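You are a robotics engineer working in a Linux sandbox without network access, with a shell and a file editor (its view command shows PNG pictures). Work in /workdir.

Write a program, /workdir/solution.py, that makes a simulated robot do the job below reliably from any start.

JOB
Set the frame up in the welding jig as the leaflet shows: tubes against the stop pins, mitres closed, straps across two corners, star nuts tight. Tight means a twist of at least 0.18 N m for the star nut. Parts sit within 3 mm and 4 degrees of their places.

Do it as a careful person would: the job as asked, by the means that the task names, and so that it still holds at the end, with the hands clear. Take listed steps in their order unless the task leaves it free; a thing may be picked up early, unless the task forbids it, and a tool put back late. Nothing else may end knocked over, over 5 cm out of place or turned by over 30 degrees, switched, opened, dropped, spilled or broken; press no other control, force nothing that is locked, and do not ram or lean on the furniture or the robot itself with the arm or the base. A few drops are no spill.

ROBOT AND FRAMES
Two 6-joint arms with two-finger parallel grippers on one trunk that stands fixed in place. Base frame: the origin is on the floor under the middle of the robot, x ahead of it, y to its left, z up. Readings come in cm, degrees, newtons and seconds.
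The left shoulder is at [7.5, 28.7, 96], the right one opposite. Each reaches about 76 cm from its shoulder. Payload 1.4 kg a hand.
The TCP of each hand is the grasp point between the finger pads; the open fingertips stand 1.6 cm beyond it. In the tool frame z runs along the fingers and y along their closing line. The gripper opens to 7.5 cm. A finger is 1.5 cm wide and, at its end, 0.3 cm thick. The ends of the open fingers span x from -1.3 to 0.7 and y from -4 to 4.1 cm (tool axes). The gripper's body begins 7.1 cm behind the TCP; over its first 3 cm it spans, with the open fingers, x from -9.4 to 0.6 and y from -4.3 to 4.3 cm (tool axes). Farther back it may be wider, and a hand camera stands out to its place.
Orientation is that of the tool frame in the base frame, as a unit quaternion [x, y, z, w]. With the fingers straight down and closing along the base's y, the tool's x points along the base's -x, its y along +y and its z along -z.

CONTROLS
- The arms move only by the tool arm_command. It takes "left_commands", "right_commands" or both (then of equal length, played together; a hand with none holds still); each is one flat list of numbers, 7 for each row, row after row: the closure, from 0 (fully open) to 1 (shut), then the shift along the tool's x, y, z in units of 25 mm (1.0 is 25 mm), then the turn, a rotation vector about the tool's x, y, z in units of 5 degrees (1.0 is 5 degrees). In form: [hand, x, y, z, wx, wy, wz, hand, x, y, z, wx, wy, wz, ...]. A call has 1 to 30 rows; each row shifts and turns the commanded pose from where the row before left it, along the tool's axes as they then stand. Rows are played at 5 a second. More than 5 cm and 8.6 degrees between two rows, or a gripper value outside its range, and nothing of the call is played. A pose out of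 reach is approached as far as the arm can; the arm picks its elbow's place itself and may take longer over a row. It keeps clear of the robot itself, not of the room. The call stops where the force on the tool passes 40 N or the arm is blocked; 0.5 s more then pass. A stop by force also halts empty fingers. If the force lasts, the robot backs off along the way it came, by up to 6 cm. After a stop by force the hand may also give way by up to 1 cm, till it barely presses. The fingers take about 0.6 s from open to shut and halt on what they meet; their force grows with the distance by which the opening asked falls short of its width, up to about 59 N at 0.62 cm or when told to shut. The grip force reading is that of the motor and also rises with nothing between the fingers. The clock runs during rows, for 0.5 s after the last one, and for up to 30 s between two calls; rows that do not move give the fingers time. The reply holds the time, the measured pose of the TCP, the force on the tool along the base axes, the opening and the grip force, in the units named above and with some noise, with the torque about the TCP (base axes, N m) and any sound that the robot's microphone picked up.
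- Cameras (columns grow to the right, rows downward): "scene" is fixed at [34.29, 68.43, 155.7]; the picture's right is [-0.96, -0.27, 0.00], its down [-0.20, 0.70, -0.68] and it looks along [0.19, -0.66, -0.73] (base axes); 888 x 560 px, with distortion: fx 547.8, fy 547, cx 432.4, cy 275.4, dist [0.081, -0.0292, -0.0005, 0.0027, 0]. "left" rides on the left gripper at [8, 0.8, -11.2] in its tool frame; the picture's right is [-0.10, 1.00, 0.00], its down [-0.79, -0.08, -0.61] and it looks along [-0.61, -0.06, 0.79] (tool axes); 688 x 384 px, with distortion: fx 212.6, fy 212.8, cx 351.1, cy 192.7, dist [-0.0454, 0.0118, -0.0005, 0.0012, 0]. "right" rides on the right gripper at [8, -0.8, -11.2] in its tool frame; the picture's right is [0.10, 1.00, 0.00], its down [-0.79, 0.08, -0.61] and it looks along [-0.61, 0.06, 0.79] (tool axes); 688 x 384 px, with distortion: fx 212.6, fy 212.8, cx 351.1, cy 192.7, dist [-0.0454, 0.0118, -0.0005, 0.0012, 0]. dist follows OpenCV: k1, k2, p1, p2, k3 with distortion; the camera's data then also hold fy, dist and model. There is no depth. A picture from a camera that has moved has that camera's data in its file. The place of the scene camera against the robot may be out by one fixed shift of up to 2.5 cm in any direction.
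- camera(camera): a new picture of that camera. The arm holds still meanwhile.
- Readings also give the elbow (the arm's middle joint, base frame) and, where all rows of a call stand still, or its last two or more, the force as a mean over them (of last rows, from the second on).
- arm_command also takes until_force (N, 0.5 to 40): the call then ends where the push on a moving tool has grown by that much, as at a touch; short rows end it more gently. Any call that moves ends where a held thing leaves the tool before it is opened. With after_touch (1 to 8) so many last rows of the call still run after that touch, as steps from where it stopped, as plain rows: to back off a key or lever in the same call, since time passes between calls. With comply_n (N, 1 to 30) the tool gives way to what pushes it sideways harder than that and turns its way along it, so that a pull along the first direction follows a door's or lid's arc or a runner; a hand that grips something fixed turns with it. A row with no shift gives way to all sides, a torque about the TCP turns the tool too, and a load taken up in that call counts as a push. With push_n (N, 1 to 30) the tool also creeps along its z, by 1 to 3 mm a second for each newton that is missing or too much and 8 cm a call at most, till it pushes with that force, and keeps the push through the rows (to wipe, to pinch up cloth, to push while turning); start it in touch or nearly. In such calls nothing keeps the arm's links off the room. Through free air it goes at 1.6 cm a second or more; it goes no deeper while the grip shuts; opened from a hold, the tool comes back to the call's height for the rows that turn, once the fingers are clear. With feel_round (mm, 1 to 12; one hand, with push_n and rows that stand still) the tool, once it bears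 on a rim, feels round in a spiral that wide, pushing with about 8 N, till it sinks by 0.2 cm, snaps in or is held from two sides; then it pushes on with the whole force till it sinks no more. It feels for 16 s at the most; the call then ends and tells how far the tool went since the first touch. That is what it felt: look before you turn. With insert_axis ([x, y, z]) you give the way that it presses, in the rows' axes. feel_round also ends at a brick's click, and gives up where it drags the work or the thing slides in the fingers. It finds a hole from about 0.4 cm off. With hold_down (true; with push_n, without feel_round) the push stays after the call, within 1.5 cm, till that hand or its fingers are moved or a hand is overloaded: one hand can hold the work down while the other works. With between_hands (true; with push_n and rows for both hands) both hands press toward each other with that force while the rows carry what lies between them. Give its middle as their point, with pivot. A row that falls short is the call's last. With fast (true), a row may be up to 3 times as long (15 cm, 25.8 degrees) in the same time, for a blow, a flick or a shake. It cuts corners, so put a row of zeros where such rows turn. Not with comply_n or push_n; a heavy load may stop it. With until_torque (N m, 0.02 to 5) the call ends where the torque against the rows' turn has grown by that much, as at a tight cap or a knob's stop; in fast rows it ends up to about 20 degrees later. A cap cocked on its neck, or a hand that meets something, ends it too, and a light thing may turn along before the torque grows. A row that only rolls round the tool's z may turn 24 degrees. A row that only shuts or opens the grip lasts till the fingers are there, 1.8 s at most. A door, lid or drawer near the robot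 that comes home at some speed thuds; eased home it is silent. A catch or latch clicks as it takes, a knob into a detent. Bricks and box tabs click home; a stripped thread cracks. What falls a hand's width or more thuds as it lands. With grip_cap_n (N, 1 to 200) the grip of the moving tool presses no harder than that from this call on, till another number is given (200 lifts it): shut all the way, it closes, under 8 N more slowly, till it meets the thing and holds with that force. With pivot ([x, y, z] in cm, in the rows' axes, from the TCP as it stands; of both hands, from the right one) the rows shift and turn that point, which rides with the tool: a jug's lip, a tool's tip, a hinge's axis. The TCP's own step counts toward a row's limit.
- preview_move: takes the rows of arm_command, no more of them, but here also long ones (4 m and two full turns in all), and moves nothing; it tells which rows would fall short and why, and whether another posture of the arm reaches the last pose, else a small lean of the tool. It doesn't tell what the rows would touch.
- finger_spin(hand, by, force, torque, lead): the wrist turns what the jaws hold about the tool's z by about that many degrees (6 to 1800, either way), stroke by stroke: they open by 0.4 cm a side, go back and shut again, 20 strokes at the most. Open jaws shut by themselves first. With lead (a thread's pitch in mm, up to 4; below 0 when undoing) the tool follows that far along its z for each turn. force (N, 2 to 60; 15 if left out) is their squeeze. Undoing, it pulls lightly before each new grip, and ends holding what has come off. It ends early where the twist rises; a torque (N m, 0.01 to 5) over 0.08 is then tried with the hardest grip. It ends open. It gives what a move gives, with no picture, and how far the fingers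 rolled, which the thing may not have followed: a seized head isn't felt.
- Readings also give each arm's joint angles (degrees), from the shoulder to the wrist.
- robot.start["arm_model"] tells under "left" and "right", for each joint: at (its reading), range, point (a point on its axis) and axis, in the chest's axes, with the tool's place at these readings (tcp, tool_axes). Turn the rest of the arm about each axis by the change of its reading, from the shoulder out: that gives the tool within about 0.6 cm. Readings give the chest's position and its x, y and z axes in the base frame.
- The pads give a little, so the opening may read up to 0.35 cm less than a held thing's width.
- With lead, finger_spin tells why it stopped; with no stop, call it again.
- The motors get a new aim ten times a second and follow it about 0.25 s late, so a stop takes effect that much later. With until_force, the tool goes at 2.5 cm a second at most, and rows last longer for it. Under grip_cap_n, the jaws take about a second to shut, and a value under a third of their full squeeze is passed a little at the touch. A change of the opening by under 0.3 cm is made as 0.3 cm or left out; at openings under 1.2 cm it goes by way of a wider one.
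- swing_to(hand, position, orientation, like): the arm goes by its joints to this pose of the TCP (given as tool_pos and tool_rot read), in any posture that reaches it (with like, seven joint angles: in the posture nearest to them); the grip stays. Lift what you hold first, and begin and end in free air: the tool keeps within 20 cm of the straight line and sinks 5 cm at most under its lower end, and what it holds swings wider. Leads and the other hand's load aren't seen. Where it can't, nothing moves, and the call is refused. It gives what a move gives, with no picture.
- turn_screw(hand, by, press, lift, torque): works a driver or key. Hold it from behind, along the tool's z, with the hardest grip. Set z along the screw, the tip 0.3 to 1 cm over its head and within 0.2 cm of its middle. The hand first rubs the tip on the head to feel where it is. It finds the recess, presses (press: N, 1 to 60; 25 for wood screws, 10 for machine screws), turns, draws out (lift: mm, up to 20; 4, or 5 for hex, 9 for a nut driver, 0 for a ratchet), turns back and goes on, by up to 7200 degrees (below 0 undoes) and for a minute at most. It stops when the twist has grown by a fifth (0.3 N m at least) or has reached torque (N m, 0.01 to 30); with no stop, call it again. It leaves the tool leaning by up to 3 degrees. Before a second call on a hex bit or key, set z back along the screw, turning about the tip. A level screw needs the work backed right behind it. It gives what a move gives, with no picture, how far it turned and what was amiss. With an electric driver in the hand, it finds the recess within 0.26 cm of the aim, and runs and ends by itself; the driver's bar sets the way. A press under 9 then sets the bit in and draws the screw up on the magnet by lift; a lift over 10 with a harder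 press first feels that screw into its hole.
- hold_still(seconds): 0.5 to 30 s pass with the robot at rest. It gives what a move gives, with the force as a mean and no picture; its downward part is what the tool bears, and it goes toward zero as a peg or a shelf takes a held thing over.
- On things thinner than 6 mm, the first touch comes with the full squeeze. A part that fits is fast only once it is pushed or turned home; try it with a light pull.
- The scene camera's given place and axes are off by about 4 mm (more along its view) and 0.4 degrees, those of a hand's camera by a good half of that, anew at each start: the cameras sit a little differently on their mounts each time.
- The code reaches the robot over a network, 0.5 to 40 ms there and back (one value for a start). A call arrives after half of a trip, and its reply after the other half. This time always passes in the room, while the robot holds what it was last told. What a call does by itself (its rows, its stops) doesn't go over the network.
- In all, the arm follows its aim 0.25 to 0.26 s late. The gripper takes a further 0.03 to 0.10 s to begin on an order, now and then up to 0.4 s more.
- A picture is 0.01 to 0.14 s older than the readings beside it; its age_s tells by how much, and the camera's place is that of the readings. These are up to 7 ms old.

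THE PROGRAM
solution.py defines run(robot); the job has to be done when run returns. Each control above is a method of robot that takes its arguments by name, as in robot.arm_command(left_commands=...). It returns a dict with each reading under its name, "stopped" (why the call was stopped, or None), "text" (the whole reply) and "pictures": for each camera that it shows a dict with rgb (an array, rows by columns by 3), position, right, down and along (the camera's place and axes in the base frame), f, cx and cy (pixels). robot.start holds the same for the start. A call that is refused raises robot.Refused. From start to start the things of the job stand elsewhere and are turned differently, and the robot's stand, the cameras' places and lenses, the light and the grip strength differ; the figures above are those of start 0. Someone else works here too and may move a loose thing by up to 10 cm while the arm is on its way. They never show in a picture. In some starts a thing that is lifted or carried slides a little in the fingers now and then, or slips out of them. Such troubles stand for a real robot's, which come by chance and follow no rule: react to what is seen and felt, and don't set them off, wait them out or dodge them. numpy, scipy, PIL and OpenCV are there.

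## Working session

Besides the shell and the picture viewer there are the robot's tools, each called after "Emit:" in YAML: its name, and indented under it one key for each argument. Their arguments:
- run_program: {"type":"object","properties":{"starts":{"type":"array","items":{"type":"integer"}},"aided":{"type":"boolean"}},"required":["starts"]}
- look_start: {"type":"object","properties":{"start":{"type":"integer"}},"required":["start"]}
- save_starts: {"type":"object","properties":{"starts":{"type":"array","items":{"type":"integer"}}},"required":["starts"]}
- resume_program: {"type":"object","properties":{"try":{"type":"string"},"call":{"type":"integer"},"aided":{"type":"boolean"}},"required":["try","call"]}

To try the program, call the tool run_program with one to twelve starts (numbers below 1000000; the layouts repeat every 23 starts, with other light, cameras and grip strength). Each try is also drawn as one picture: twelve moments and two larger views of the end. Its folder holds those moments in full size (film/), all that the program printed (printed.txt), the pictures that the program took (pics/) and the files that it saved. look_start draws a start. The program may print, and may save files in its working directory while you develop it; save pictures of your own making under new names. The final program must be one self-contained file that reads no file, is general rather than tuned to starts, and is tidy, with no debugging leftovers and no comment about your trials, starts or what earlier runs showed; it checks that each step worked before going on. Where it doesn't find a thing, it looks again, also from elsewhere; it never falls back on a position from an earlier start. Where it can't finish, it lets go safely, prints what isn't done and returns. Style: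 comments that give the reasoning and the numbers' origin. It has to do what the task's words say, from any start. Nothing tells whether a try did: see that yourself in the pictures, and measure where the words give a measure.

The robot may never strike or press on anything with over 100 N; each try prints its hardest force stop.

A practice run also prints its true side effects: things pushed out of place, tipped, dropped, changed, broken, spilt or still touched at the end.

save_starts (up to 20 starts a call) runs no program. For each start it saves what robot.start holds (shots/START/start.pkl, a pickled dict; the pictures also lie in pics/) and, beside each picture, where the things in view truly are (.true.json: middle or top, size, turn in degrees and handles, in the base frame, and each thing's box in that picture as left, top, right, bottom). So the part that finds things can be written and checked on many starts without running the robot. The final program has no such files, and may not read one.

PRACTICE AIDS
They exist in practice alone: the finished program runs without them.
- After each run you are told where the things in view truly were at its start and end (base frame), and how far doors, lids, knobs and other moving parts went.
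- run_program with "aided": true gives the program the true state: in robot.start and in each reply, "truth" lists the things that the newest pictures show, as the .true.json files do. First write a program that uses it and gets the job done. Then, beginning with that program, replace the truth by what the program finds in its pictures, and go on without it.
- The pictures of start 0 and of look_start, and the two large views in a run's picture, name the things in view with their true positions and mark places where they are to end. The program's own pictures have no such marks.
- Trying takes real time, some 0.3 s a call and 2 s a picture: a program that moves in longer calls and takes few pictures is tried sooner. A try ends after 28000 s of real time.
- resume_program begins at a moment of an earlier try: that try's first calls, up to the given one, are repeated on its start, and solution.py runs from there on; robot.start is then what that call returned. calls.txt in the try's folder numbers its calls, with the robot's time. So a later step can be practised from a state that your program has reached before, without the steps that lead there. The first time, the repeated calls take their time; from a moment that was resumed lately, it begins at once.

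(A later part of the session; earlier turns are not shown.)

```bash
cd /workdir; cat src/30_arm.py src/40_plan.py
```

```text
# ---------------------------------------------------------------- the arms

# Link lengths and the elbow's built-in bend, from robot.start["arm_model"].  Joints here
# are: swivel, shoulder, elbow, wrist pitch, wrist yaw and roll, signed alike for both arms.
SHOULDER_OUT, UPPER_ARM, FOREARM, WRIST_LINK, ELBOW_BEND = 2.0, 26.4, 25.22, 7.4, 13.77
WRIST = np.array([-4.4, 0.0, -16.63])       # where yaw and roll axes cross, in the tool's frame
JOINT_LOW = np.array([-140, -85, ELBOW_BEND, -88, -88, -118])
JOINT_HIGH = np.array([140, 118, 175, 88, 88, 118])
# A moving joint trails its aim by its friction over its stiffness (measured, degrees): so much
# when unburdened, and so much more under its full burden.
TRAIL, TRAIL_BURDENED = np.array([0.31, 0.47, 0.57, 0.33, 0.43, 0.44]), np.array([0, 0.35, 0, 0.25, 0, 0])
YIELD = np.array([0.72, 0.72, 0.72, 5.7, 5.7, 5.7]) / 100       # degrees that a joint gives to 1 N cm (measured)

# What the readings miss, as mean and spread of each unknown: the mount's shift and tilt,
# the joints' zero points, their sag under gravity, the gears' play, the camera's seat, and
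# a remainder in each joint that lasts only while the posture does.
MOUNT, ZERO, SAG, PLAY, SEAT, REST = (slice(0, 6), slice(6, 12), slice(12, 16), slice(16, 22),
                                      slice(22, 28), slice(28, 34))
ERROR_MEAN = np.r_[np.zeros(12), 0.3, 0.2, 0.6, -0.4, 0.18, 0.05, 0.03, 0.02, 0.06, 0.05, np.zeros(12)]
ERROR_SPREAD = np.r_[3, 3, 1.5, 1, 1, 4, 0.3, 1, 1, 3, 3, 3, 0.3, 0.4, 0.4, 0.3, 0.05, [0.03] * 5,
                     [0.25] * 3, [0.25] * 3, 0.06, 0.06, 0.08, 0.1, 0.1, 0.1]


def forward(q):
    """The tool's pose from the arm's mount, for any array of joint readings."""
    swivel, shoulder, elbow, pitch, yaw, roll = np.moveaxis(q, -1, 0)
    slants = np.stack([shoulder, shoulder + elbow - ELBOW_BEND, shoulder + elbow + pitch], -1) * DEG
    links = np.array([[UPPER_ARM], [FOREARM], [WRIST_LINK]])
    plane = turn(2, swivel)
    R = plane @ turn(1, shoulder + elbow + pitch) @ turn(0, yaw) @ turn(2, roll)
    return pose(R, plane[..., 0] * (SHOULDER_OUT + np.sin(slants) @ links) + UP * (np.cos(slants) @ links) - R @ WRIST)


def backward(T):
    """The joints (elbow up) for any array of tool poses from the mount; NaN out of reach."""
    R = T[..., :3, :3]
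    wrist = T[..., :3, 3] + R @ WRIST
    swivel = np.degrees(np.arctan2(wrist[..., 1], wrist[..., 0]))
    M = turn(2, -swivel) @ R
    slope = np.arctan2(M[..., 0, 2], M[..., 2, 2]) % (2 * np.pi)
    out = norm(wrist[..., :2]) - SHOULDER_OUT - WRIST_LINK * np.sin(slope)
    high = wrist[..., 2] - WRIST_LINK * np.cos(slope)
    cosine = (out ** 2 + high ** 2 - UPPER_ARM ** 2 - FOREARM ** 2) / (2 * UPPER_ARM * FOREARM)
    bend = np.arccos(np.where(abs(cosine) <= 1, cosine, np.nan))
    shoulder = np.arctan2(out, high) - np.arctan2(FOREARM * np.sin(bend), UPPER_ARM + FOREARM * cosine)
    elbow = bend + ELBOW_BEND * DEG
    return np.stack([swivel * DEG, shoulder, elbow, slope - shoulder - elbow,
                     -np.arcsin(np.clip(M[..., 1, 2], -1, 1)), np.arctan2(M[..., 1, 0], M[..., 1, 1])], -1) / DEG


def burden(q):
    """The share of the arm's own weight that bears on each joint."""
    upper, fore, hand = np.sin(np.radians([q[..., 1], q[..., 1] + q[..., 2] - ELBOW_BEND, q[..., 1:4].sum(-1)]))
    none = np.zeros_like(upper)
    return np.stack([none, upper + 0.6 * fore + 0.1 * hand, fore + 0.2 * hand, hand, np.sin(q[..., 4] * DEG), none], -1)


def joint_room(q):
    """Degrees to the nearest joint's end; each cm of reach left in the elbow counts as 3 degrees."""
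    reach = (UPPER_ARM + FOREARM) * (1 - np.cos((q[..., 2] - ELBOW_BEND) / 2 * DEG))
    return np.nan_to_num(np.minimum(np.minimum(q - JOINT_LOW, JOINT_HIGH - q).min(-1), 3 * reach), nan=-99)


class Arm:
    """One arm with its hand and camera, and a Kalman filter of what its readings miss."""

    def __init__(self, robot, side):
        self.robot, self.side = robot, side
        self.sign = 1 if side == "left" else -1
        model = robot.start["arm_model"][side]
        self.mount = pose(p=(*model["point"][0][:2], robot.start["chest position"][2]))
        self.opening = self.asked = FULL_OPENING
        self.note(robot.start)
        axes = Rotation.from_matrix(np.array(model["tool_axes"]).T).as_matrix()
        self.camera = inverse(pose(axes, robot.start[side + "_tool_pos"])) @ View(robot.start["pictures"][side]).T
        self.base = self.mount                   # the mount in the jig's frame, once that is found
        self.errors, self.spread = ERROR_MEAN.copy(), np.diag(ERROR_SPREAD ** 2)
        self.slack = np.zeros(6)                 # on which flank of its gear each joint lies, -1 to 1
        self.q_seen = self.q
        self.aim = None                          # the commanded pose, where it is known
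        self.load = None                         # the held part, with its pose in the tool's frame
        self.wood = None                         # the bench's hues in this camera
        self.find_seat(View(robot.start["pictures"][side]))
        self.field = View(robot.start["pictures"][side])         # what the camera sees past the open hand
        self.field.paint(self.field.free, hand_solids(FULL_OPENING), self.lens(), 6)
        self.field.free = ndimage.minimum_filter(self.field.free, 15, mode="constant")

    # ---- readings and the model

    def note(self, reply):
        """Takes in a reply.  The joints read to 0.1 degree only; the tool's place refines them."""
        j = reply[self.side + "_joint angles"]
        q = np.array([-self.sign * j[0], j[1], j[3], j[4], -self.sign * (j[5] - 90), -self.sign * j[6]])
        place = np.array(reply[self.side + "_tool_pos"]) - self.mount[:3, 3]
        miss, J = slopes(lambda s: forward(q + s)[:3, 3] - place, 6)
        self.q = q - np.linalg.solve(J.T @ J + 0.1 * np.eye(6), J.T @ miss)
        self.opening, self.reply = reply[self.side + "_opening"], reply
        return reply

    def bent(self, q, errors):
        """What the joints truly are beyond their readings q."""
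        return errors[ZERO] + errors[REST] + burden(q) * np.r_[0, errors[SAG], 0] - errors[PLAY] * self.slack

    def droop(self, q):
        """How far the joints give under the load's weight."""
        if self.load is None:
            return np.zeros(6)
        _, rise = slopes(lambda s: apply(forward(q + s), self.load.place)[2], 6)
        return -YIELD * self.load.kind.weight * rise / DEG

    def tool(self, q=None, errors=None):
        """The tool's true pose at the readings q, or now."""
        q, errors = self.q if q is None else q, self.errors if errors is None else errors
        return nudged(self.base, errors[MOUNT]) @ forward(q + self.bent(q, errors))

    def lens(self, errors=None):
        """The camera's true pose in the tool's frame."""
        return nudged(self.camera, (self.errors if errors is None else errors)[SEAT])

    def joints(self, T):
        """The readings at which the tool truly is at T (any array of poses)."""
        true = backward(inverse(nudged(self.base, self.errors[MOUNT])) @ T)
        return true - self.bent(true - self.errors[ZERO], self.errors)

    def play(self, T):
        """How many degrees of joint travel are left at any array of tool poses; below 0 out of reach."""
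        # The slab that carries the arms ends 10 cm ahead of their mounts; the other arm waits 60 cm aside.
        ahead = apply(inverse(self.base) @ T, [WRIST, self.camera[:3, 3], (0, 0, 0)])
        clear = (ahead[..., 0] > (17, 14, 18)).all(-1) & (self.sign * ahead[..., 2, 1] > -50)
        return np.where(clear, joint_room(self.joints(T)), -99)

    def holding(self, goal, shift):
        """The tool's pose that has the load so far from the goal."""
        return shifted(goal @ inverse(self.load.T), shift)

    def over(self, goal):
        """How high the load is over the goal."""
        return (self.tool() @ self.load.T - goal)[2, 3]

    def picture(self):
        view = View(self.robot.camera(camera=self.side)["pictures"][self.side])
        view.T = self.tool() @ self.lens()
        view.paint(view.free, hand_solids(self.opening), self.lens(), 2)
        return view

    def find_seat(self, view):
        """Measures how the camera sits on the hand, by the outline of the wide open fingers."""
        points, outward, along = finger_outline(FULL_OPENING)
        view.free[:] = 1
        prior, seat = inverse(self.spread[SEAT, SEAT]), self.errors[SEAT].copy()
        for reach in (7, 4, 3, 2, 2):
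            found, normal, rise = find_edges(view, view.grey, points, outward, along, reach, nudged(self.camera, seat))
            misses, J = slopes(lambda s: ((view.project(points, nudged(self.camera, seat + s)) - found)
                                          * normal).sum(1), 6)
            step, info, _ = robust_step(misses, J, np.clip(rise / 3 - 0.5, 0, 1), prior,
                                        seat - self.errors[SEAT], reach / 2.5)
            seat += step
        self.errors[SEAT], self.spread[SEAT, SEAT] = seat, inverse(prior + info)

    def learn(self, view, holes):
        """Corrects the view's pose and the arm's model by the holes; says whether any were seen."""
        keep = np.ones(len(self.errors))
        keep[REST] = np.exp(-norm(self.q - self.q_seen) / 15 - 0.3)
        self.q_seen = self.q
        self.errors = ERROR_MEAN + keep * (self.errors - ERROR_MEAN)
        self.spread = self.spread * np.outer(keep, keep) + np.diag((1 - keep ** 2) * ERROR_SPREAD ** 2)
        view.T = expected = self.tool() @ self.lens()
        _, H = slopes(lambda s: gap(expected, self.tool(errors=self.errors + s) @ self.lens(self.errors + s)),
                      len(self.errors))
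        doubt = H @ self.spread @ H.T
        info = sight_plate(view, holes, doubt)
        if info is not None:
            gain = self.spread @ H.T @ inverse(doubt)
            self.errors = self.errors + gain @ gap(expected, view.T)
            self.spread = self.spread - gain @ (doubt - inverse(inverse(doubt) + info)) @ gain.T
        view.tool, view.doubt = view.T @ inverse(self.lens()), H @ self.spread @ H.T
        return info is not None

    def anchor(self, view):
        """Finds the plate anywhere in a view and takes its frame from then on; says whether it did."""
        T = search_plate(view)
        if T is None:
            return False
        # The mount stands upright, so only the place and the heading are taken over.
        seen = view.T @ inverse(T)
        self.base = inverse(flat(seen[0, 3], seen[1, 3], TABLE_HEIGHT, heading(seen[:3, 0]))) @ self.mount
        return self.learn(view, HOLES)

    # ---- moving

    def swing(self, q):
        """Goes to the readings q through free air, which also fixes the commanded pose anew."""
        T = self.mount @ forward(q)
        s = -self.sign
        like = [s * q[0], q[1], 0, q[2], q[3], 90 + s * q[4], s * q[5]]
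        before = self.q
        try:
            reply = self.note(self.robot.swing_to(
                hand=self.side, position=T[:3, 3].tolist(), like=[float(a) for a in like],
                orientation=Rotation.from_matrix(T[:3, :3]).as_quat().tolist()))
        except self.robot.Refused as refusal:
            raise Trouble(f"the {self.side} arm may not swing there: {refusal}")
        self.slack = np.clip(self.slack + (self.q - before) / 0.2, -1, 1)
        self.aim = None if reply["stopped"] else forward(q)

    def send(self, aims, openings=None, **options):
        """Plays joint aims as rows, five a second."""
        if self.aim is None:
            self.aim = forward(self.q)
        openings = np.broadcast_to(self.asked if openings is None else openings, len(aims))
        rows = []
        for q, opening in zip(aims, openings):
            step = inverse(self.aim) @ forward(q)
            # Rows count to two decimals; rounding here keeps the commanded pose known exactly.
            row = np.round(gap(pose(), step) / (2.5, 2.5, 2.5, 5, 5, 5), 2)
            self.aim = self.aim @ nudged(pose(), row * (2.5, 2.5, 2.5, 5, 5, 5))
            rows.append([round(1 - opening / FULL_OPENING, 2), *row])
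        self.asked = openings[-1]
        for first in range(0, len(rows), 30):
            try:
                reply = self.note(self.robot.arm_command(
                    **{self.side + "_commands": np.ravel(rows[first:first + 30]).tolist()}, **options))
            except self.robot.Refused as refusal:
                self.aim = None
                raise Trouble(f"the {self.side} arm refused a move: {refusal}")
            if reply["stopped"]:
                self.aim = None
                raise Stopped(f"the {self.side} arm was {reply['stopped']}")

    def follow(self, path, openings=None, free=True, **options):
        """Leads the joints along a path of readings, aiming ahead of each by what it trails."""
        path = np.array(path)
        if joint_room(path).min() < 0.2:
            raise Trouble(f"the {self.side} arm cannot reach there")
        before, passed, lead, aims = self.q, self.q, np.zeros(6), []
        for q in path:
            moves = abs(q - passed) > 0.04
            lead = np.where(moves, np.sign(q - passed), lead)
            self.slack = np.clip(self.slack + (q - before) / 0.2, -1, 1)
            passed, before = np.where(moves, q, passed), q
            aims.append(q - self.droop(q) + lead * (TRAIL + TRAIL_BURDENED * abs(burden(q))))
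        # A row to arrive, then the aim goes back to where friction holds the joints both ways.
        aims += [aims[-1], path[-1] - self.droop(path[-1])]
        self.send(np.clip(aims, JOINT_LOW + 0.3, JOINT_HIGH - 0.3), openings, **options)
        if free:        # in free air, half of a miss is chance and half a drift of the commanded pose
            self.aim = forward(backward(self.aim) - 0.5 * (path[-1] - self.q))

    def sweep(self, *stations, opening=None, speed=15.0):
        """Moves the joints evenly from station to station, easing in and out; opens on the way."""
        stations = np.array([self.q, *stations])
        fine = np.linspace(0, len(stations) - 1, 20 * len(stations))
        path = np.stack([np.interp(fine, np.arange(len(stations)), joint) for joint in stations.T], -1)
        poses = forward(path)
        steps = np.array([gap(A, B) for A, B in zip(poses, poses[1:])])
        # Rows per step; a turn of 1.8 degrees counts like 1 cm, as in the rows' own limits.
        size = np.max([norm(steps[:, :3]), norm(steps[:, 3:]) / 1.8, abs(np.diff(path[:, :3], axis=0)).max(1) / 1.5], 0)
        rows = np.r_[0, np.cumsum(size * 5 / speed + 1e-6)]
        # Two rows at rest follow, since a picture is a little older than the readings beside it.
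        at = np.r_[eased(int(rows[-1]) + 2), 1, 1] * rows[-1]
        self.follow(np.stack([np.interp(at, rows, joint) for joint in path.T], -1), opening)

    def glide(self, T, speed=8.0, free=True):
        """Moves the tool straight to T at about speed cm/s."""
        start = self.tool()
        step = gap(start, T)
        count = int(max(norm(step[:3]), norm(step[3:]) / 2.5) * 5 / speed) + 1
        self.follow(self.joints(np.array([nudged(start, s * step) for s in eased(count)])), free=free)

    def settle(self, T, within, point=(0, 0, 0), tries=8):
        """Corrects till a point of the tool is that near to where T has it; height counts a third.

        Each correction ends about 1.2 mm off at random, so the measure is eased with every try.
        """
        for done in range(tries):
            if norm((apply(T, point) - apply(self.tool(), point)) * (1, 1, 0.33)) < within * (1 + done / 8):
                return
            self.glide(T)

    def grip(self, opening):
        """Opens or shuts the fingers to this width while the arm stands; returns the width read."""
        self.send([self.q if self.aim is None else backward(self.aim)], opening)
        return self.opening
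# ---------------------------------------------------------------- planning

class Relief:
    """The heights of all that stands on the bench, to tell how much room a point has.

    A hand that clears these heights also comes and goes freely from straight above.
    """
    STEP, REACH = 0.2, np.array([50, 90])
    MARGINS = np.array([0, 0.2, 0.4, 0.6, 1.0, 1.4, 2.2])

    def __init__(self, parts, backdrop):
        height = backdrop.copy()
        solids = [apply(part.T, prism.corners) for part in parts for prism in part.kind.prisms]
        for corners in sorted(solids, key=lambda corners: corners[:, 2].max()):
            outline = cv2.convexHull(self.cells(corners)[:, ::-1].copy())
            cv2.fillConvexPoly(height, outline, float(corners[:, 2].max()))
        sizes = 2 * np.rint(self.MARGINS / self.STEP).astype(int) + 1
        self.heights = np.stack([cv2.dilate(height, cv2.getStructuringElement(cv2.MORPH_ELLIPSE, (size, size)))
                                 for size in sizes], -1)

    @classmethod
    def cells(cls, points):
        return np.rint(np.clip(points[..., :2] + cls.REACH, 0, 2 * cls.REACH) / cls.STEP).astype(np.int32)

    def under(self, points):
        """The heights at the points, and the greatest ones within each margin of them."""
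        cells = self.cells(points)
        return self.heights[cells[..., 0], cells[..., 1]]

    def room(self, points):
        """How far sideways the worst of the points is from anything higher; below 0 if inside it."""
        return np.r_[-0.2, self.MARGINS][(points[..., 2, None] > self.under(points)).all(-2).sum(-1)]


PAD = np.array([-0.1, 0, 0.9])      # the point between the pads that goes to a thing's middle
HOVER = 3.5                         # lifts a pin out of its hole and a strap off its stud


class Grips:
    """The ways to hold a kind of thing, as poses of the tool in the thing's frame.

    The fingers close across the thing's y.  A grip may pitch about that line (above 0 with
    the camera low), tilt sideways, lie toward the camera's end of the thing, and be shallow.
    The fingertips stay spare cm over the thing's underside.
    """

    def __init__(self, kind, width, spare, ways, period=None):
        self.width, self.spare = width, spare
        rolls = (0, 180) if kind.period == 360 else (0,)
        pitch, self.tilt, along, self.shallow, self.cost, roll = np.array([
            (*way, roll) for way in ways for roll in rolls]).T
        R = turn(0, self.tilt) @ turn(1, 180 - pitch)
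        self.poses = pose(turn(2, roll)) @ pose(R, np.outer(along, (-1, 0, 0)) - R @ PAD)
        self.alike = pose(turn(2, np.arange(0, 360, period or kind.period)))

    def tools(self, part):
        """The tool's poses for every grip and like turn of a part, and how far each was raised."""
        T = part.T @ self.alike @ self.poses[:, None]
        floor = apply(part.T, part.kind.prisms[0].corners)[:, 2].min() + self.spare + self.shallow[:, None]
        tips = box((FINGER[0, 1], FINGER_FRONT), (self.width / 2 + 0.8, -self.width / 2 - 0.8), FINGERTIP)
        raised = np.maximum(floor - apply(T, tips)[..., 2].min(-1), 0)
        return shifted(T, raised[..., None] * UP), raised


def tilted(pitches, alongs):
    """Grips that only serve to fetch a far thing nearer, as the thing may roll in them."""
    return [(pitch, tilt, along, 0, (tilt / 25) ** 2) for pitch in pitches for tilt in (-27, -18, -9, 9, 18, 27)
            for along in alongs]


PITCHES = range(-30, 50, 10)
GRIPS = {
    PIN: Grips(PIN, 2.48, 0.4, [(pitch, 0, 0, 0, 0) for pitch in range(-135, 136, 5)]),
    # Held 4 cm off its middle, a long tube shows the camera one of its ends.
    LONG: Grips(LONG, 2.0, 0.35, [(pitch, 0, along, 0, abs(along - 4) / 15) for pitch in PITCHES
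                                  for along in (-2, 1, 2.5, 4, 6)] + tilted(PITCHES, (0, 4, 7))),
    # The finger has to pass between two stop pins, so the short tube's grips lie close together.
    SHORT: Grips(SHORT, 2.0, 0.35, [(pitch, 0, along, shallow, shallow / 4 + abs(along) / 20) for pitch in PITCHES
                                    for along in (-2, -1, -0.6, -0.3, 0, 0.3, 0.6, 1, 2) for shallow in (0, 0.55)]
                 + tilted(PITCHES, (0,))),
    STRAP: Grips(STRAP, 2.15, 0.15, [(pitch, 0, along, 0, abs(along) / 10) for pitch in PITCHES
                                     for along in (-2.5, -1.2, 0, 1.2, 2.5)] + tilted(PITCHES, (0,))),
    # The pads bridge the star's notches, so it is gripped like a disc.
    NUT: Grips(NUT, 3.75, -0.3, [(pitch, 0, 0, 0, 0) for pitch in range(-40, 55, 5)], period=6),
}


class Stop:
    """A pose at which a part rests on its way, with the cost of each arm's grips on it there."""

    def __init__(self, arms, part, last=False):
        self.part, self.grips, self.room = part, GRIPS[part.kind], None
        self.tools, raised = self.grips.tools(part)
        lean = np.degrees(np.arccos(np.clip(-self.tools[..., 2, 2], -1, 1)))
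        possible = (lean < 66) & (raised < 1.1) & ((self.grips.tilt == 0) | (not last))[:, None]
        self.cost = np.full((len(arms),) + lean.shape, np.inf)
        T = self.tools[possible]
        for cost, arm in zip(self.cost, arms):
            play = np.minimum(arm.play(T), arm.play(shifted(T, HOVER * UP)) + 1)
            cost[possible] = np.where(play > 2, 0.6 * ramp(-play, -9, -2) ** 2, np.inf)
        self.cost += 0.3 * (lean / 45) ** 2 + self.grips.cost[:, None] / 2

    def measure(self, relief):
        """Adds the cost of tight room, for fingers that stand 3 mm off the part."""
        possible = np.isfinite(self.cost).any(0)
        self.room = np.full(possible.shape, -0.2)
        self.room[possible] = relief.room(apply(self.tools[possible], hand_points(self.grips.width + 0.6)))
        self.cost += np.interp(self.room, (-0.2, 0, 0.2, 0.4, 0.6, 1.0), (1e6, 1.5, 0.7, 0.35, 0.15, 0))

    def opening(self, grip, like):
        """How wide the fingers open here: from 3 mm to 8 mm off the part, as the room allows."""
        return self.grips.width + np.clip(0.3 + self.room[grip, like], 0.6, 1.6)


def cheapest_legs(stops, goals):
    """The cheapest way from the first stop to one of the next few: (cost, [(from, arm, grip, to)]).

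    Every leg costs 1 besides its grip's cost at both ends; four legs are the most.
    """
    cost = np.array([stop.cost.min(-1).ravel() for stop in stops])
    ahead = np.full(len(stops), np.inf)
    ahead[1:1 + goals] = 0
    grip, then = np.zeros(len(stops), int), np.zeros(len(stops), int)
    for _ in range(4):
        putting = cost + ahead[:, None]
        putting[0] = np.inf
        taking = 1 + cost + putting.min(0)
        better = taking.min(1) < ahead
        ahead[better], grip[better] = taking.min(1)[better], taking.argmin(1)[better]
        then[better] = putting.argmin(0)[grip[better]]
    legs, at = [], 0
    while 0 < ahead[at] < 1e5:
        legs.append((stops[at], *divmod(grip[at], stops[0].cost.shape[1]), stops[then[at]]))
        at = then[at]
    return ahead[0], legs


def plan_legs(arms, part, goals, rests, relief):
    """The legs that bring a part to one of the goals, by way of some of the rests if need be."""
    stops = [Stop(arms, part)] + [Stop(arms, Part(part.kind, T), last=True) for T in goals]
    for detours in (False, True):
        if detours:
            stops += [Stop(arms, Part(part.kind, T)) for T in rests()]
        # Room is slow to measure, so that is done only for the stops of the best way so far.
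        while True:
            cost, legs = cheapest_legs(stops, len(goals))
            unmeasured = {stop for leg in legs for stop in (leg[0], leg[3]) if stop.room is None}
            if not unmeasured:
                break
            for stop in unmeasured:
                stop.measure(relief)
        if cost < 2.2:          # no detour can be cheaper than this
            break
    return cost, legs


def resting_places(kind, relief, bench):
    """Poses at which a part can be put down for a new grip: bench holds the spots to choose from."""
    if kind is PIN:
        turns = pose(turn(2, np.arange(0, 360, 30)) @ turn(1, 90), 1.24 * UP)
        places = [flat(*hole + 1.2 * UP) for hole in HOLES if relief.room(hole[None] + 0.1 * UP) > 2]
    else:
        turns, places = pose(turn(2, np.arange(0, kind.period, 30)), -kind.bottom * UP), []
    for spot in bench:
        level = relief.under(spot)[0]
        T = shifted(turns, spot + level * UP)
        under = relief.under(apply(T, kind.points))
        # Flat ground with 1 cm to spare all round; on the plate a lying pin would roll into a hole.
        good = (abs(under[..., [0, 4]] - level) < 0.01).all((1, 2))
        if level == 0 or (abs(level - PLATE_TOP) < 0.01 and kind is not PIN):
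            places += list(T[good])
    return places
```

```bash
cd /workdir; cat src/50_bench.py src/60_hands.py
```

```text
# ---------------------------------------------------------------- keeping track of the bench

CRUISE = 9.0        # hand and load travel this high: the studs, the tallest things, reach 7.4


class Bench:
    """Both arms, and what they have seen on the bench."""

    def __init__(self, robot):
        self.arms = [Arm(robot, side) for side in ("left", "right")]
        self.parts = []                     # the loose things that rest somewhere, as last seen
        self.backdrop = np.zeros(grid((0, 0), Relief.REACH, 0, Relief.STEP).shape[:2], np.float32)
        self.busy = None                    # the arm that is over the bench
        self.chance = np.random.default_rng(0)

    def others(self, part=None):
        return JIG + [other for other in self.parts if other is not part]

    def relief(self, without=None):
        return Relief(self.others(without), self.backdrop)

    def spots(self, step, z=0.0, inset=0.0):
        """A field of points over the bench."""
        points = grid(BENCH.mean(0), np.ptp(BENCH, axis=0) / 2 - inset, TABLE_HEIGHT + z, step)
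        return apply(self.arms[0].base @ inverse(self.arms[0].mount), points.reshape(-1, 3))

    # ---- getting about

    @staticmethod
    def waiting(arm):
        """Drawn in, raised and swivelled 45 degrees away from the other arm."""
        return np.array([45.0 * arm.sign, 5, 92, 75, 0, 0])

    def park(self):
        if self.busy:
            self.travel(self.busy, self.waiting(self.busy))
            self.busy = None

    def headroom(self, arm, q):
        """How far hand and load are over the bench, or over the leaflet less 5 cm, at the readings q."""
        points = hand_points(max(arm.opening, arm.asked))[::3]
        if arm.load:
            points = np.vstack([points, apply(arm.load.T, arm.load.kind.prisms[-1].corners)])
        points = apply(arm.tool(q), points)
        cells = Relief.cells(points)
        return (points[..., 2] - np.maximum(self.backdrop[cells[..., 0], cells[..., 1]] - 5, 0)).min(-1)

    def raised(self, arm, q, extra):
        """Readings with the hand lifted to cruising height, and by extra up and back, by shoulder and elbow."""
        place = forward(q)[:3, 3]
        goal = place + extra * (UP - 0.7 * turn(2, q[0])[:, 0])
        for _ in range(4):
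            goal = goal + UP * max(CRUISE - self.headroom(arm, q) - (goal - forward(q)[:3, 3])[2], 0)
            miss, J = slopes(lambda s: forward(q + np.r_[0, s, 0, 0, 0])[:3, 3] - goal, 2)
            q = np.clip(q - np.r_[0, np.linalg.solve(J.T @ J + 1e-4 * np.eye(2), J.T @ miss), 0, 0, 0],
                        JOINT_LOW + 1, JOINT_HIGH - 1)
        return q

    def travel(self, arm, q, opening=None):
        """Lifts the hand, takes it across and lowers it to the readings q; the other arm makes way."""
        if not joint_room(q) > 0.2:
            raise Trouble(f"the {arm.side} arm cannot reach there")
        if self.busy is not arm:
            self.park()
            self.busy = arm
        for extra in (0, 2, 5, 9, 14, 20):
            start, end = self.raised(arm, arm.q, extra), self.raised(arm, q, extra)
            if self.headroom(arm, np.linspace(start, end, 30)).min() > CRUISE - 1:
                break
        arm.sweep(start, end, q, opening=opening)

    # ---- looking

    def look(self, arm):
        """A picture, with its pose and the arm's model corrected by the holes that it shows."""
        view = arm.picture()
        things = self.others()[1:] + ([Part(arm.load.kind, arm.tool() @ arm.load.T)] if arm.load else [])
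        rims = (HOLES[:, None] + HOLE_RADIUS * circle(6)).reshape(-1, 3)
        arm.learn(view, HOLES[in_sight(view, rims, things).reshape(-1, 6).mean(1) > 0.8])
        if arm.wood is None:
            arm.wood = wood_hue(view)
        view.tints = tint_maps(view, arm.wood)
        return view

    def look_at(self, arm, points, had, enough):
        """Takes the picture that adds most to the detail in which the points have been seen.

        had holds that detail and is brought up to date; beyond enough nothing counts as a gain.
        """
        count = 2500
        yaw, lean, roll, distance = self.chance.uniform((-40, 0, -110, 8), (40, 50, 110, 32), (count, 4)).T
        aims = points[self.chance.integers(len(points), size=count)] + self.chance.normal(0, 3, (count, 3)) * (1, 1, 0)
        outward = heading((aims - arm.base[:3, 3]).T)
        R = pointing(outward + roll, lean, outward + yaw)
        T = pose(R, aims - R[..., 2] * distance[:, None])
        T = T[(arm.play(T) > 4) & (T[:, 2, 3] < 32)]
        T = T[self.headroom(arm, arm.joints(T)) > CRUISE]
        if not len(T):
            return None

        def shown(cameras, points):
            seen = arm.field.sample(arm.field.free, arm.field.project(apply(inverse(cameras), points), pose()))
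            return seen * detail(cameras[:, None, :3, 3], points)

        cameras = T @ arm.lens()
        gain = np.maximum(np.minimum(shown(cameras, points), enough) - had, 0).sum(1)
        gain *= 1 + np.minimum(shown(cameras, HOLES).sum(1) / 50, 1)       # holes in sight fix the pose
        self.travel(arm, arm.joints(T[gain.argmax()]), FULL_OPENING)
        view = self.look(arm)
        np.maximum(had, shown(view.T[None], points)[0], out=had)
        return view

    def find_jig(self, arm):
        """Looks along the bench till the plate is found, then at its holes from several sides."""
        for x, y in ((46, 12), (46, 27), (46, -3), (56, 12), (38, 12), (46, 42), (46, -18)):
            outward = heading((x, y) - arm.mount[:2, 3])
            R = pointing(outward, np.arange(0, 60, 3), outward)
            T = pose(R, (x, y, TABLE_HEIGHT) - R @ (0, 0, 28))
            q = arm.joints(T[(joint_room(arm.joints(T)) > 4).argmax()])
            self.park() if self.busy is not arm else None
            self.busy = arm
            arm.sweep(q)
            if arm.anchor(arm.picture()):
                return [self.look(arm)] + [self.look_at(arm, HOLES, had, 9) for had in [np.zeros(len(HOLES))] * 2]
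        raise Trouble("the jig's plate was not found")

    def find_leaflet(self, views):
        """Takes all that is broad and not wooden behind the plate for the leaflet, which leans back 20 degrees."""
        points = grid((0, 0), Relief.REACH, 0, Relief.STEP)
        pale = from_above(views, "grey", points, []) * (points[..., 0] > PLATE_HALF[0] + 5) * (abs(points[..., 1]) < 35)
        broad = ndimage.maximum_filter(ndimage.uniform_filter(pale, 27) > 0.65, 21)
        self.backdrop = np.minimum(np.maximum.accumulate(broad).cumsum(0) * Relief.STEP * 2.7, 27).astype(np.float32)

    def missing(self):
        return [kind for kind in (HOLDER, LONG, SHORT, STRAP, NUT, PIN)
                for _ in range(kind.count - sum(part.kind is kind for part in self.parts))]

    def pick_out(self, views, middle, reach):
        """Adds the missing things that the views show."""
        for kind in dict.fromkeys(self.missing()):
            while kind in self.missing() and (part := seek(views, kind, self.others(), middle, reach)):
                self.parts.append(part)

    def review(self, views):
        """Measures anew the things that the views show well, and forgets those that are gone."""
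        for part in list(self.parts):
            sharp = [view for view in finest(views, part.place) if detail(view.T[:3, 3], part.place) > 5]
            seen = sharp and fit_part(sharp, part, self.others(part))
            if seen and seen.seen > len(part.kind.prisms[0].outline):
                print("   review", part.kind.name, part.place, gap(part.T, seen.T), round(seen.fit, 2), seen.seen)  #DBG
                if seen.fit > FOUND:
                    part.T = seen.T
                else:
                    self.parts.remove(part)

    def look_over(self, points, count, enough):
        """So many pictures of the points, each point by the arm whose shoulder is nearer."""
        nearer = np.argmin([norm(points - arm.base[:3, 3]) for arm in self.arms], 0)
        views = []
        for arm in sorted(self.arms, key=lambda arm: arm is not self.busy):
            own = points[nearer == self.arms.index(arm)]
            had = np.zeros(len(own))
            views += [self.look_at(arm, own, had, enough) for _ in range(round(count * len(own) / len(points)))]
        return [view for view in views if view]

    def search(self, place):
        """Looks round a place, then farther and farther, till nothing is missing."""
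        spots, views = self.spots(2, 1.5, 2), []
        for reach, count in ((13, 3), (13, 3), (26, 6), (130, 14)):
            near = spots[norm(spots[:, :2] - place[:2]) < reach]
            if len(near):
                views += self.look_over(near, count, 7)
                self.review(views)
                self.pick_out(views, (near.max(0) + near.min(0))[:2] / 2, np.ptp(near, axis=0)[:2] / 2 + 12)
                if not self.missing():
                    return

    def survey(self):
        """Finds the jig with both arms, and all that lies on the bench."""
        views = []
        for arm in self.arms:
            arm.swing(self.waiting(arm))
        for arm in self.arms:
            views += self.find_jig(arm)
            self.find_leaflet(views)
            points = self.spots(3, 1.5, 2)
            points = points[(arm.sign * points[:, 1] > 10) & (abs(points[:, 1]) < 52)]
            had = np.zeros(len(points))
            views += [self.look_at(arm, points, had, 5) for _ in range(5)]
        self.find_leaflet(views)
        self.pick_out(views, (5, 0), (27, 58))
        if self.missing():
            self.pick_out(views + self.look_over(self.spots(3, 1.5, 2), 12, 7), (5, 0), (27, 58))


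# ---------------------------------------------------------------- taking and putting

# Where to try for a hole next: the aim itself a few times, as each try lands about 1 mm
# off at random, then rings round it.
PECKS = np.vstack([np.zeros((3, 3)), 0.12 * circle(6), np.zeros((1, 3)), 0.24 * circle(8)])
# The aim leads a sliding part by so much at most, which presses with some 2 N.
PUSH = np.array([0.7, 0.7, 0, 0, 0, 2.0])


def from_under_plate(part):
    """The plate stands on feet.  This shift takes a part on the bench 6 mm clear of its edge."""
    points = apply(part.T, part.kind.points)
    if points[:, 2].min() < PLATE_TOP - 1:
        for shift in np.linspace(0, 4, 21)[:, None, None] * circle(8):
            clear = (abs(points + shift[:, None])[..., :2] - PLATE_HALF).max(-1).min(-1)
            if clear.max() > 0.6:
                return shift[clear.argmax()]
    return np.zeros(3)


def offset(part, goal):
    """How far the worst corner of a part is from its place at the goal; a round part may be turned."""
    if part.kind in (PIN, NUT):
        return norm(apply(part.T, (0 * UP, UP)) - apply(goal, (0 * UP, UP))).max()
    corners = part.kind.prisms[0].corners
    return norm(apply(part.T, corners) - apply(goal @ GRIPS[part.kind].alike, corners)).max(-1).min()


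class Hands(Bench):
    """Takes parts up and puts them down."""

    def sight(self, arm, part):
        """Looks at a part that the hand hovers over; returns it as the hand has to go for it."""
        view = self.look(arm)
        seen = fit_part([view], part, self.others(part))
        print("   sight", part.kind.name, gap(part.T, seen.T), round(seen.apparent[2, 3] - seen.T[2, 3], 2), round(seen.share, 2), round(seen.worst, 2), seen.seen)  #DBG
        if seen.fit < FOUND:
            self.parts.remove(part)
            raise Trouble(f"the {part.kind.name} is not where it should be")
        part.T = seen.T
        return Part(part.kind, seen.apparent)

    def check_hold(self, arm):
        if abs(arm.opening - GRIPS[arm.load.kind].width) > 0.45:
            raise Trouble(f"the fingers stand {arm.opening} cm apart, which does not fit a {arm.load.kind.name}")

    def inspect(self, arm):
        """Measures how the load sits in the fingers."""
        view, load = self.look(arm), arm.load
        self.check_hold(arm)
        view.doubt, axes = np.zeros((6, 6)), view.tool[:3, :3]
        # One picture tells little of depth and tilt, so these stay as gripped while that explains it.
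        gripped = Part(load.kind, view.tool @ load.gripped)
        seen = fit_part([view], gripped, [], freedom((0.1, 0.03, 0.07), (0.4, 0.6, 0.4), axes), (4, 2.5, 2))
        print("   inspect", gap(load.gripped, inverse(view.tool) @ seen.T), round(seen.share, 2), round(seen.worst, 2), seen.seen, arm.opening)  #DBG
        load.T = inverse(view.tool) @ seen.T

    def grasp(self, arm, stop, grip):
        """Goes to a resting part and shuts the fingers on it."""
        part, grips = stop.part, stop.grips
        like = stop.cost[self.arms.index(arm), grip].argmin()
        self.travel(arm, arm.joints(shifted(stop.tools[grip, like], HOVER * UP)), stop.opening(grip, like))
        seen = self.sight(arm, part)
        T = grips.tools(seen)[0][grip, like]
        arm.settle(shifted(T, HOVER * UP), 0.2)
        arm.glide(T, 5)
        arm.settle(T, 0.15, tries=3)
        print("   at grip", gap(T, arm.tool()))  #DBG
        if arm.tool()[2, 3] - T[2, 3] > 0.5:
            raise Trouble(f"the fingers do not get down beside the {part.kind.name}")
        arm.grip(0)
        print("   gripped", gap(T, arm.tool()), arm.opening, arm.reply[arm.side + "_gripper_force"])  #DBG
        self.parts.remove(part)
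        load = inverse(arm.tool()) @ seen.T
        load[1, 3] = 0
        arm.load = Part(part.kind, load)
        arm.load.gripped, arm.load.lifted = load, False
        self.check_hold(arm)

    def lift(self, arm):
        T = arm.tool()
        away = from_under_plate(Part(arm.load.kind, T @ arm.load.T))
        if away.any():
            T = shifted(T, away + 0.15 * UP)
            arm.glide(T, 3)
            arm.settle(T, 0.2, tries=3)
        T = shifted(T, HOVER * UP)
        arm.glide(T, 5, free=False)
        print("   lifted", gap(T, arm.tool()))  #DBG
        if T[2, 3] - arm.tool()[2, 3] > 1.8:
            raise Trouble(f"the {arm.load.kind.name} is caught")
        arm.load.lifted = True
        self.inspect(arm)

    def bring(self, arm, goal, aside=0):
        """Carries the load to just over a goal."""
        self.travel(arm, arm.joints(arm.holding(goal, HOVER * UP + aside)))
        self.inspect(arm)

    def enter(self, arm, goal, depth):
        """Joins a pin and its hole, or a hole and its stud, which meet depth over the goal.

        A push of 9 mm beyond the touch is only 3 N, yet its friction keeps the soft arm from
        sliding sideways.  So it lifts again and tries beside.
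        """
        mouth = apply(arm.load.T, arm.load.kind.bottom * UP)
        for tried, aside in enumerate(PECKS):
            arm.settle(arm.holding(goal, (depth + 0.35) * UP + aside), 0.07, mouth)
            state(arm, goal, "above")  #DBG
            arm.glide(arm.holding(goal, (depth - 0.9) * UP + aside), 4, free=False)
            state(arm, goal, "peck")  #DBG
            if arm.over(goal) < depth - 0.4:
                return
            arm.glide(arm.holding(goal, (depth + 0.6) * UP + aside), 4, free=False)
            if tried % 3 == 1:
                self.inspect(arm)
        raise Trouble(f"the {arm.load.kind.name} does not go in")

    def lower(self, arm, goal, aside=0):
        """Brings the load down past its neighbours to just over the goal."""
        arm.settle(arm.holding(goal, aside + 2.6 * UP), 0.12)
        arm.glide(arm.holding(goal, aside + 0.4 * UP), 4)
        state(arm, goal, "low")  #DBG

    def seat(self, arm, goal, aside=0):
        """Lowers the load till it rests."""
        for beyond in (0.3, 0.8, 1.6, 2.6):
            arm.glide(arm.holding(goal, aside - beyond * UP), 4, free=False)
            state(arm, goal, "seat")  #DBG
            if arm.over(goal) < 0.2:
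                arm.load.lifted = False
                return
        raise Trouble(f"the {arm.load.kind.name} does not come to rest where it should")

    def slide_home(self, arm, goal):
        """Slides the resting load onto the goal, by what the camera shows of it and of the holes.

        Friction holds it back against the soft arm, so the aim moves on while a miss remains.
        """
        ahead = np.zeros(6)
        for looks in range(5):
            view = self.look(arm)
            held = view.tool @ arm.load.T
            resting = Part(arm.load.kind, flat(*held[:2, 3], goal[2, 3], heading(held[:3, 0])))
            seen = fit_part([view], resting, self.others(), freedom((0.15, 0.15, 0.03), (0.3, 0.3, 0.7)))
            print("   slide", gap(goal, held), gap(goal, seen.T), round(seen.fit, 2), seen.seen, ahead)  #DBG
            within = 0.1 + 0.02 * looks
            if offset(seen, goal) < within:
                return
            arm.load.T = inverse(view.tool) @ seen.T
            for _ in range(4):
                arm.glide(arm.holding(nudged(goal, ahead), 0), 3, free=False)
                held = Part(seen.kind, arm.tool() @ arm.load.T)
                if offset(held, goal) < within:
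                    break
                ahead = np.clip(ahead + 0.7 * gap(held.T, goal) * (1, 1, 0, 0, 0, 1), -PUSH, PUSH)

    def let_go(self, arm, opening):
        """Takes the spring out of the arm, opens the fingers and rises."""
        arm.load = None
        arm.follow([arm.q], free=False)
        arm.grip(opening)
        self.rise(arm)

    def rise(self, arm):
        """Straight up by the hover's height, or as much of it as the joints allow."""
        ways = shifted(np.array([arm.tool()] * 8), np.linspace(0, HOVER, 8)[:, None] * UP)
        arm.glide(ways[np.cumprod(joint_room(arm.joints(ways[1:])) > 0.5).sum()], 5)

    def release(self, arm, goal, opening):
        """Lets go of the load at its goal and measures where it lies."""
        held = arm.tool() @ arm.load.T
        part = Part(arm.load.kind, pose(goal[:3, :3], (*held[:2, 3], goal[2, 3])))
        self.let_go(arm, opening)
        self.parts.append(part)
        self.sight(arm, part)

    def lay_down(self, arm):
        """Puts a load that cannot go where it should on the nearest free spot of the bench."""
        load, relief = arm.load, self.relief()
        places = np.array([T for T in resting_places(load.kind, relief, self.spots(4, 0, 5)) if not in_plate(T)])
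        goals = (places[:, None] @ GRIPS[load.kind].alike).reshape(-1, 4, 4)
        tools = goals @ inverse(load.T)
        good = np.flatnonzero((tools[:, 2, 2] < -0.4) & (np.minimum(arm.play(tools), arm.play(shifted(tools, HOVER * UP))) > 5))
        opening = arm.opening + 1.2
        for k in good[np.argsort(norm(tools[good] - arm.tool())[:, :3].sum(1) - 20 * -tools[good, 2, 2])]:
            if relief.room(apply(tools[k], hand_points(opening))) > 0.5:
                self.rise(arm)
                self.bring(arm, goals[k])
                self.lower(arm, goals[k])
                self.seat(arm, goals[k])
                return self.release(arm, goals[k], opening)
        raise Trouble(f"there is no spot to put the {load.kind.name} down")


def in_plate(T):
    """Whether a pin with this pose stands in one of the plate's holes."""
    return T[2, 2] > 0.9 and (abs(T[:2, 3]) < PLATE_HALF).all()
```

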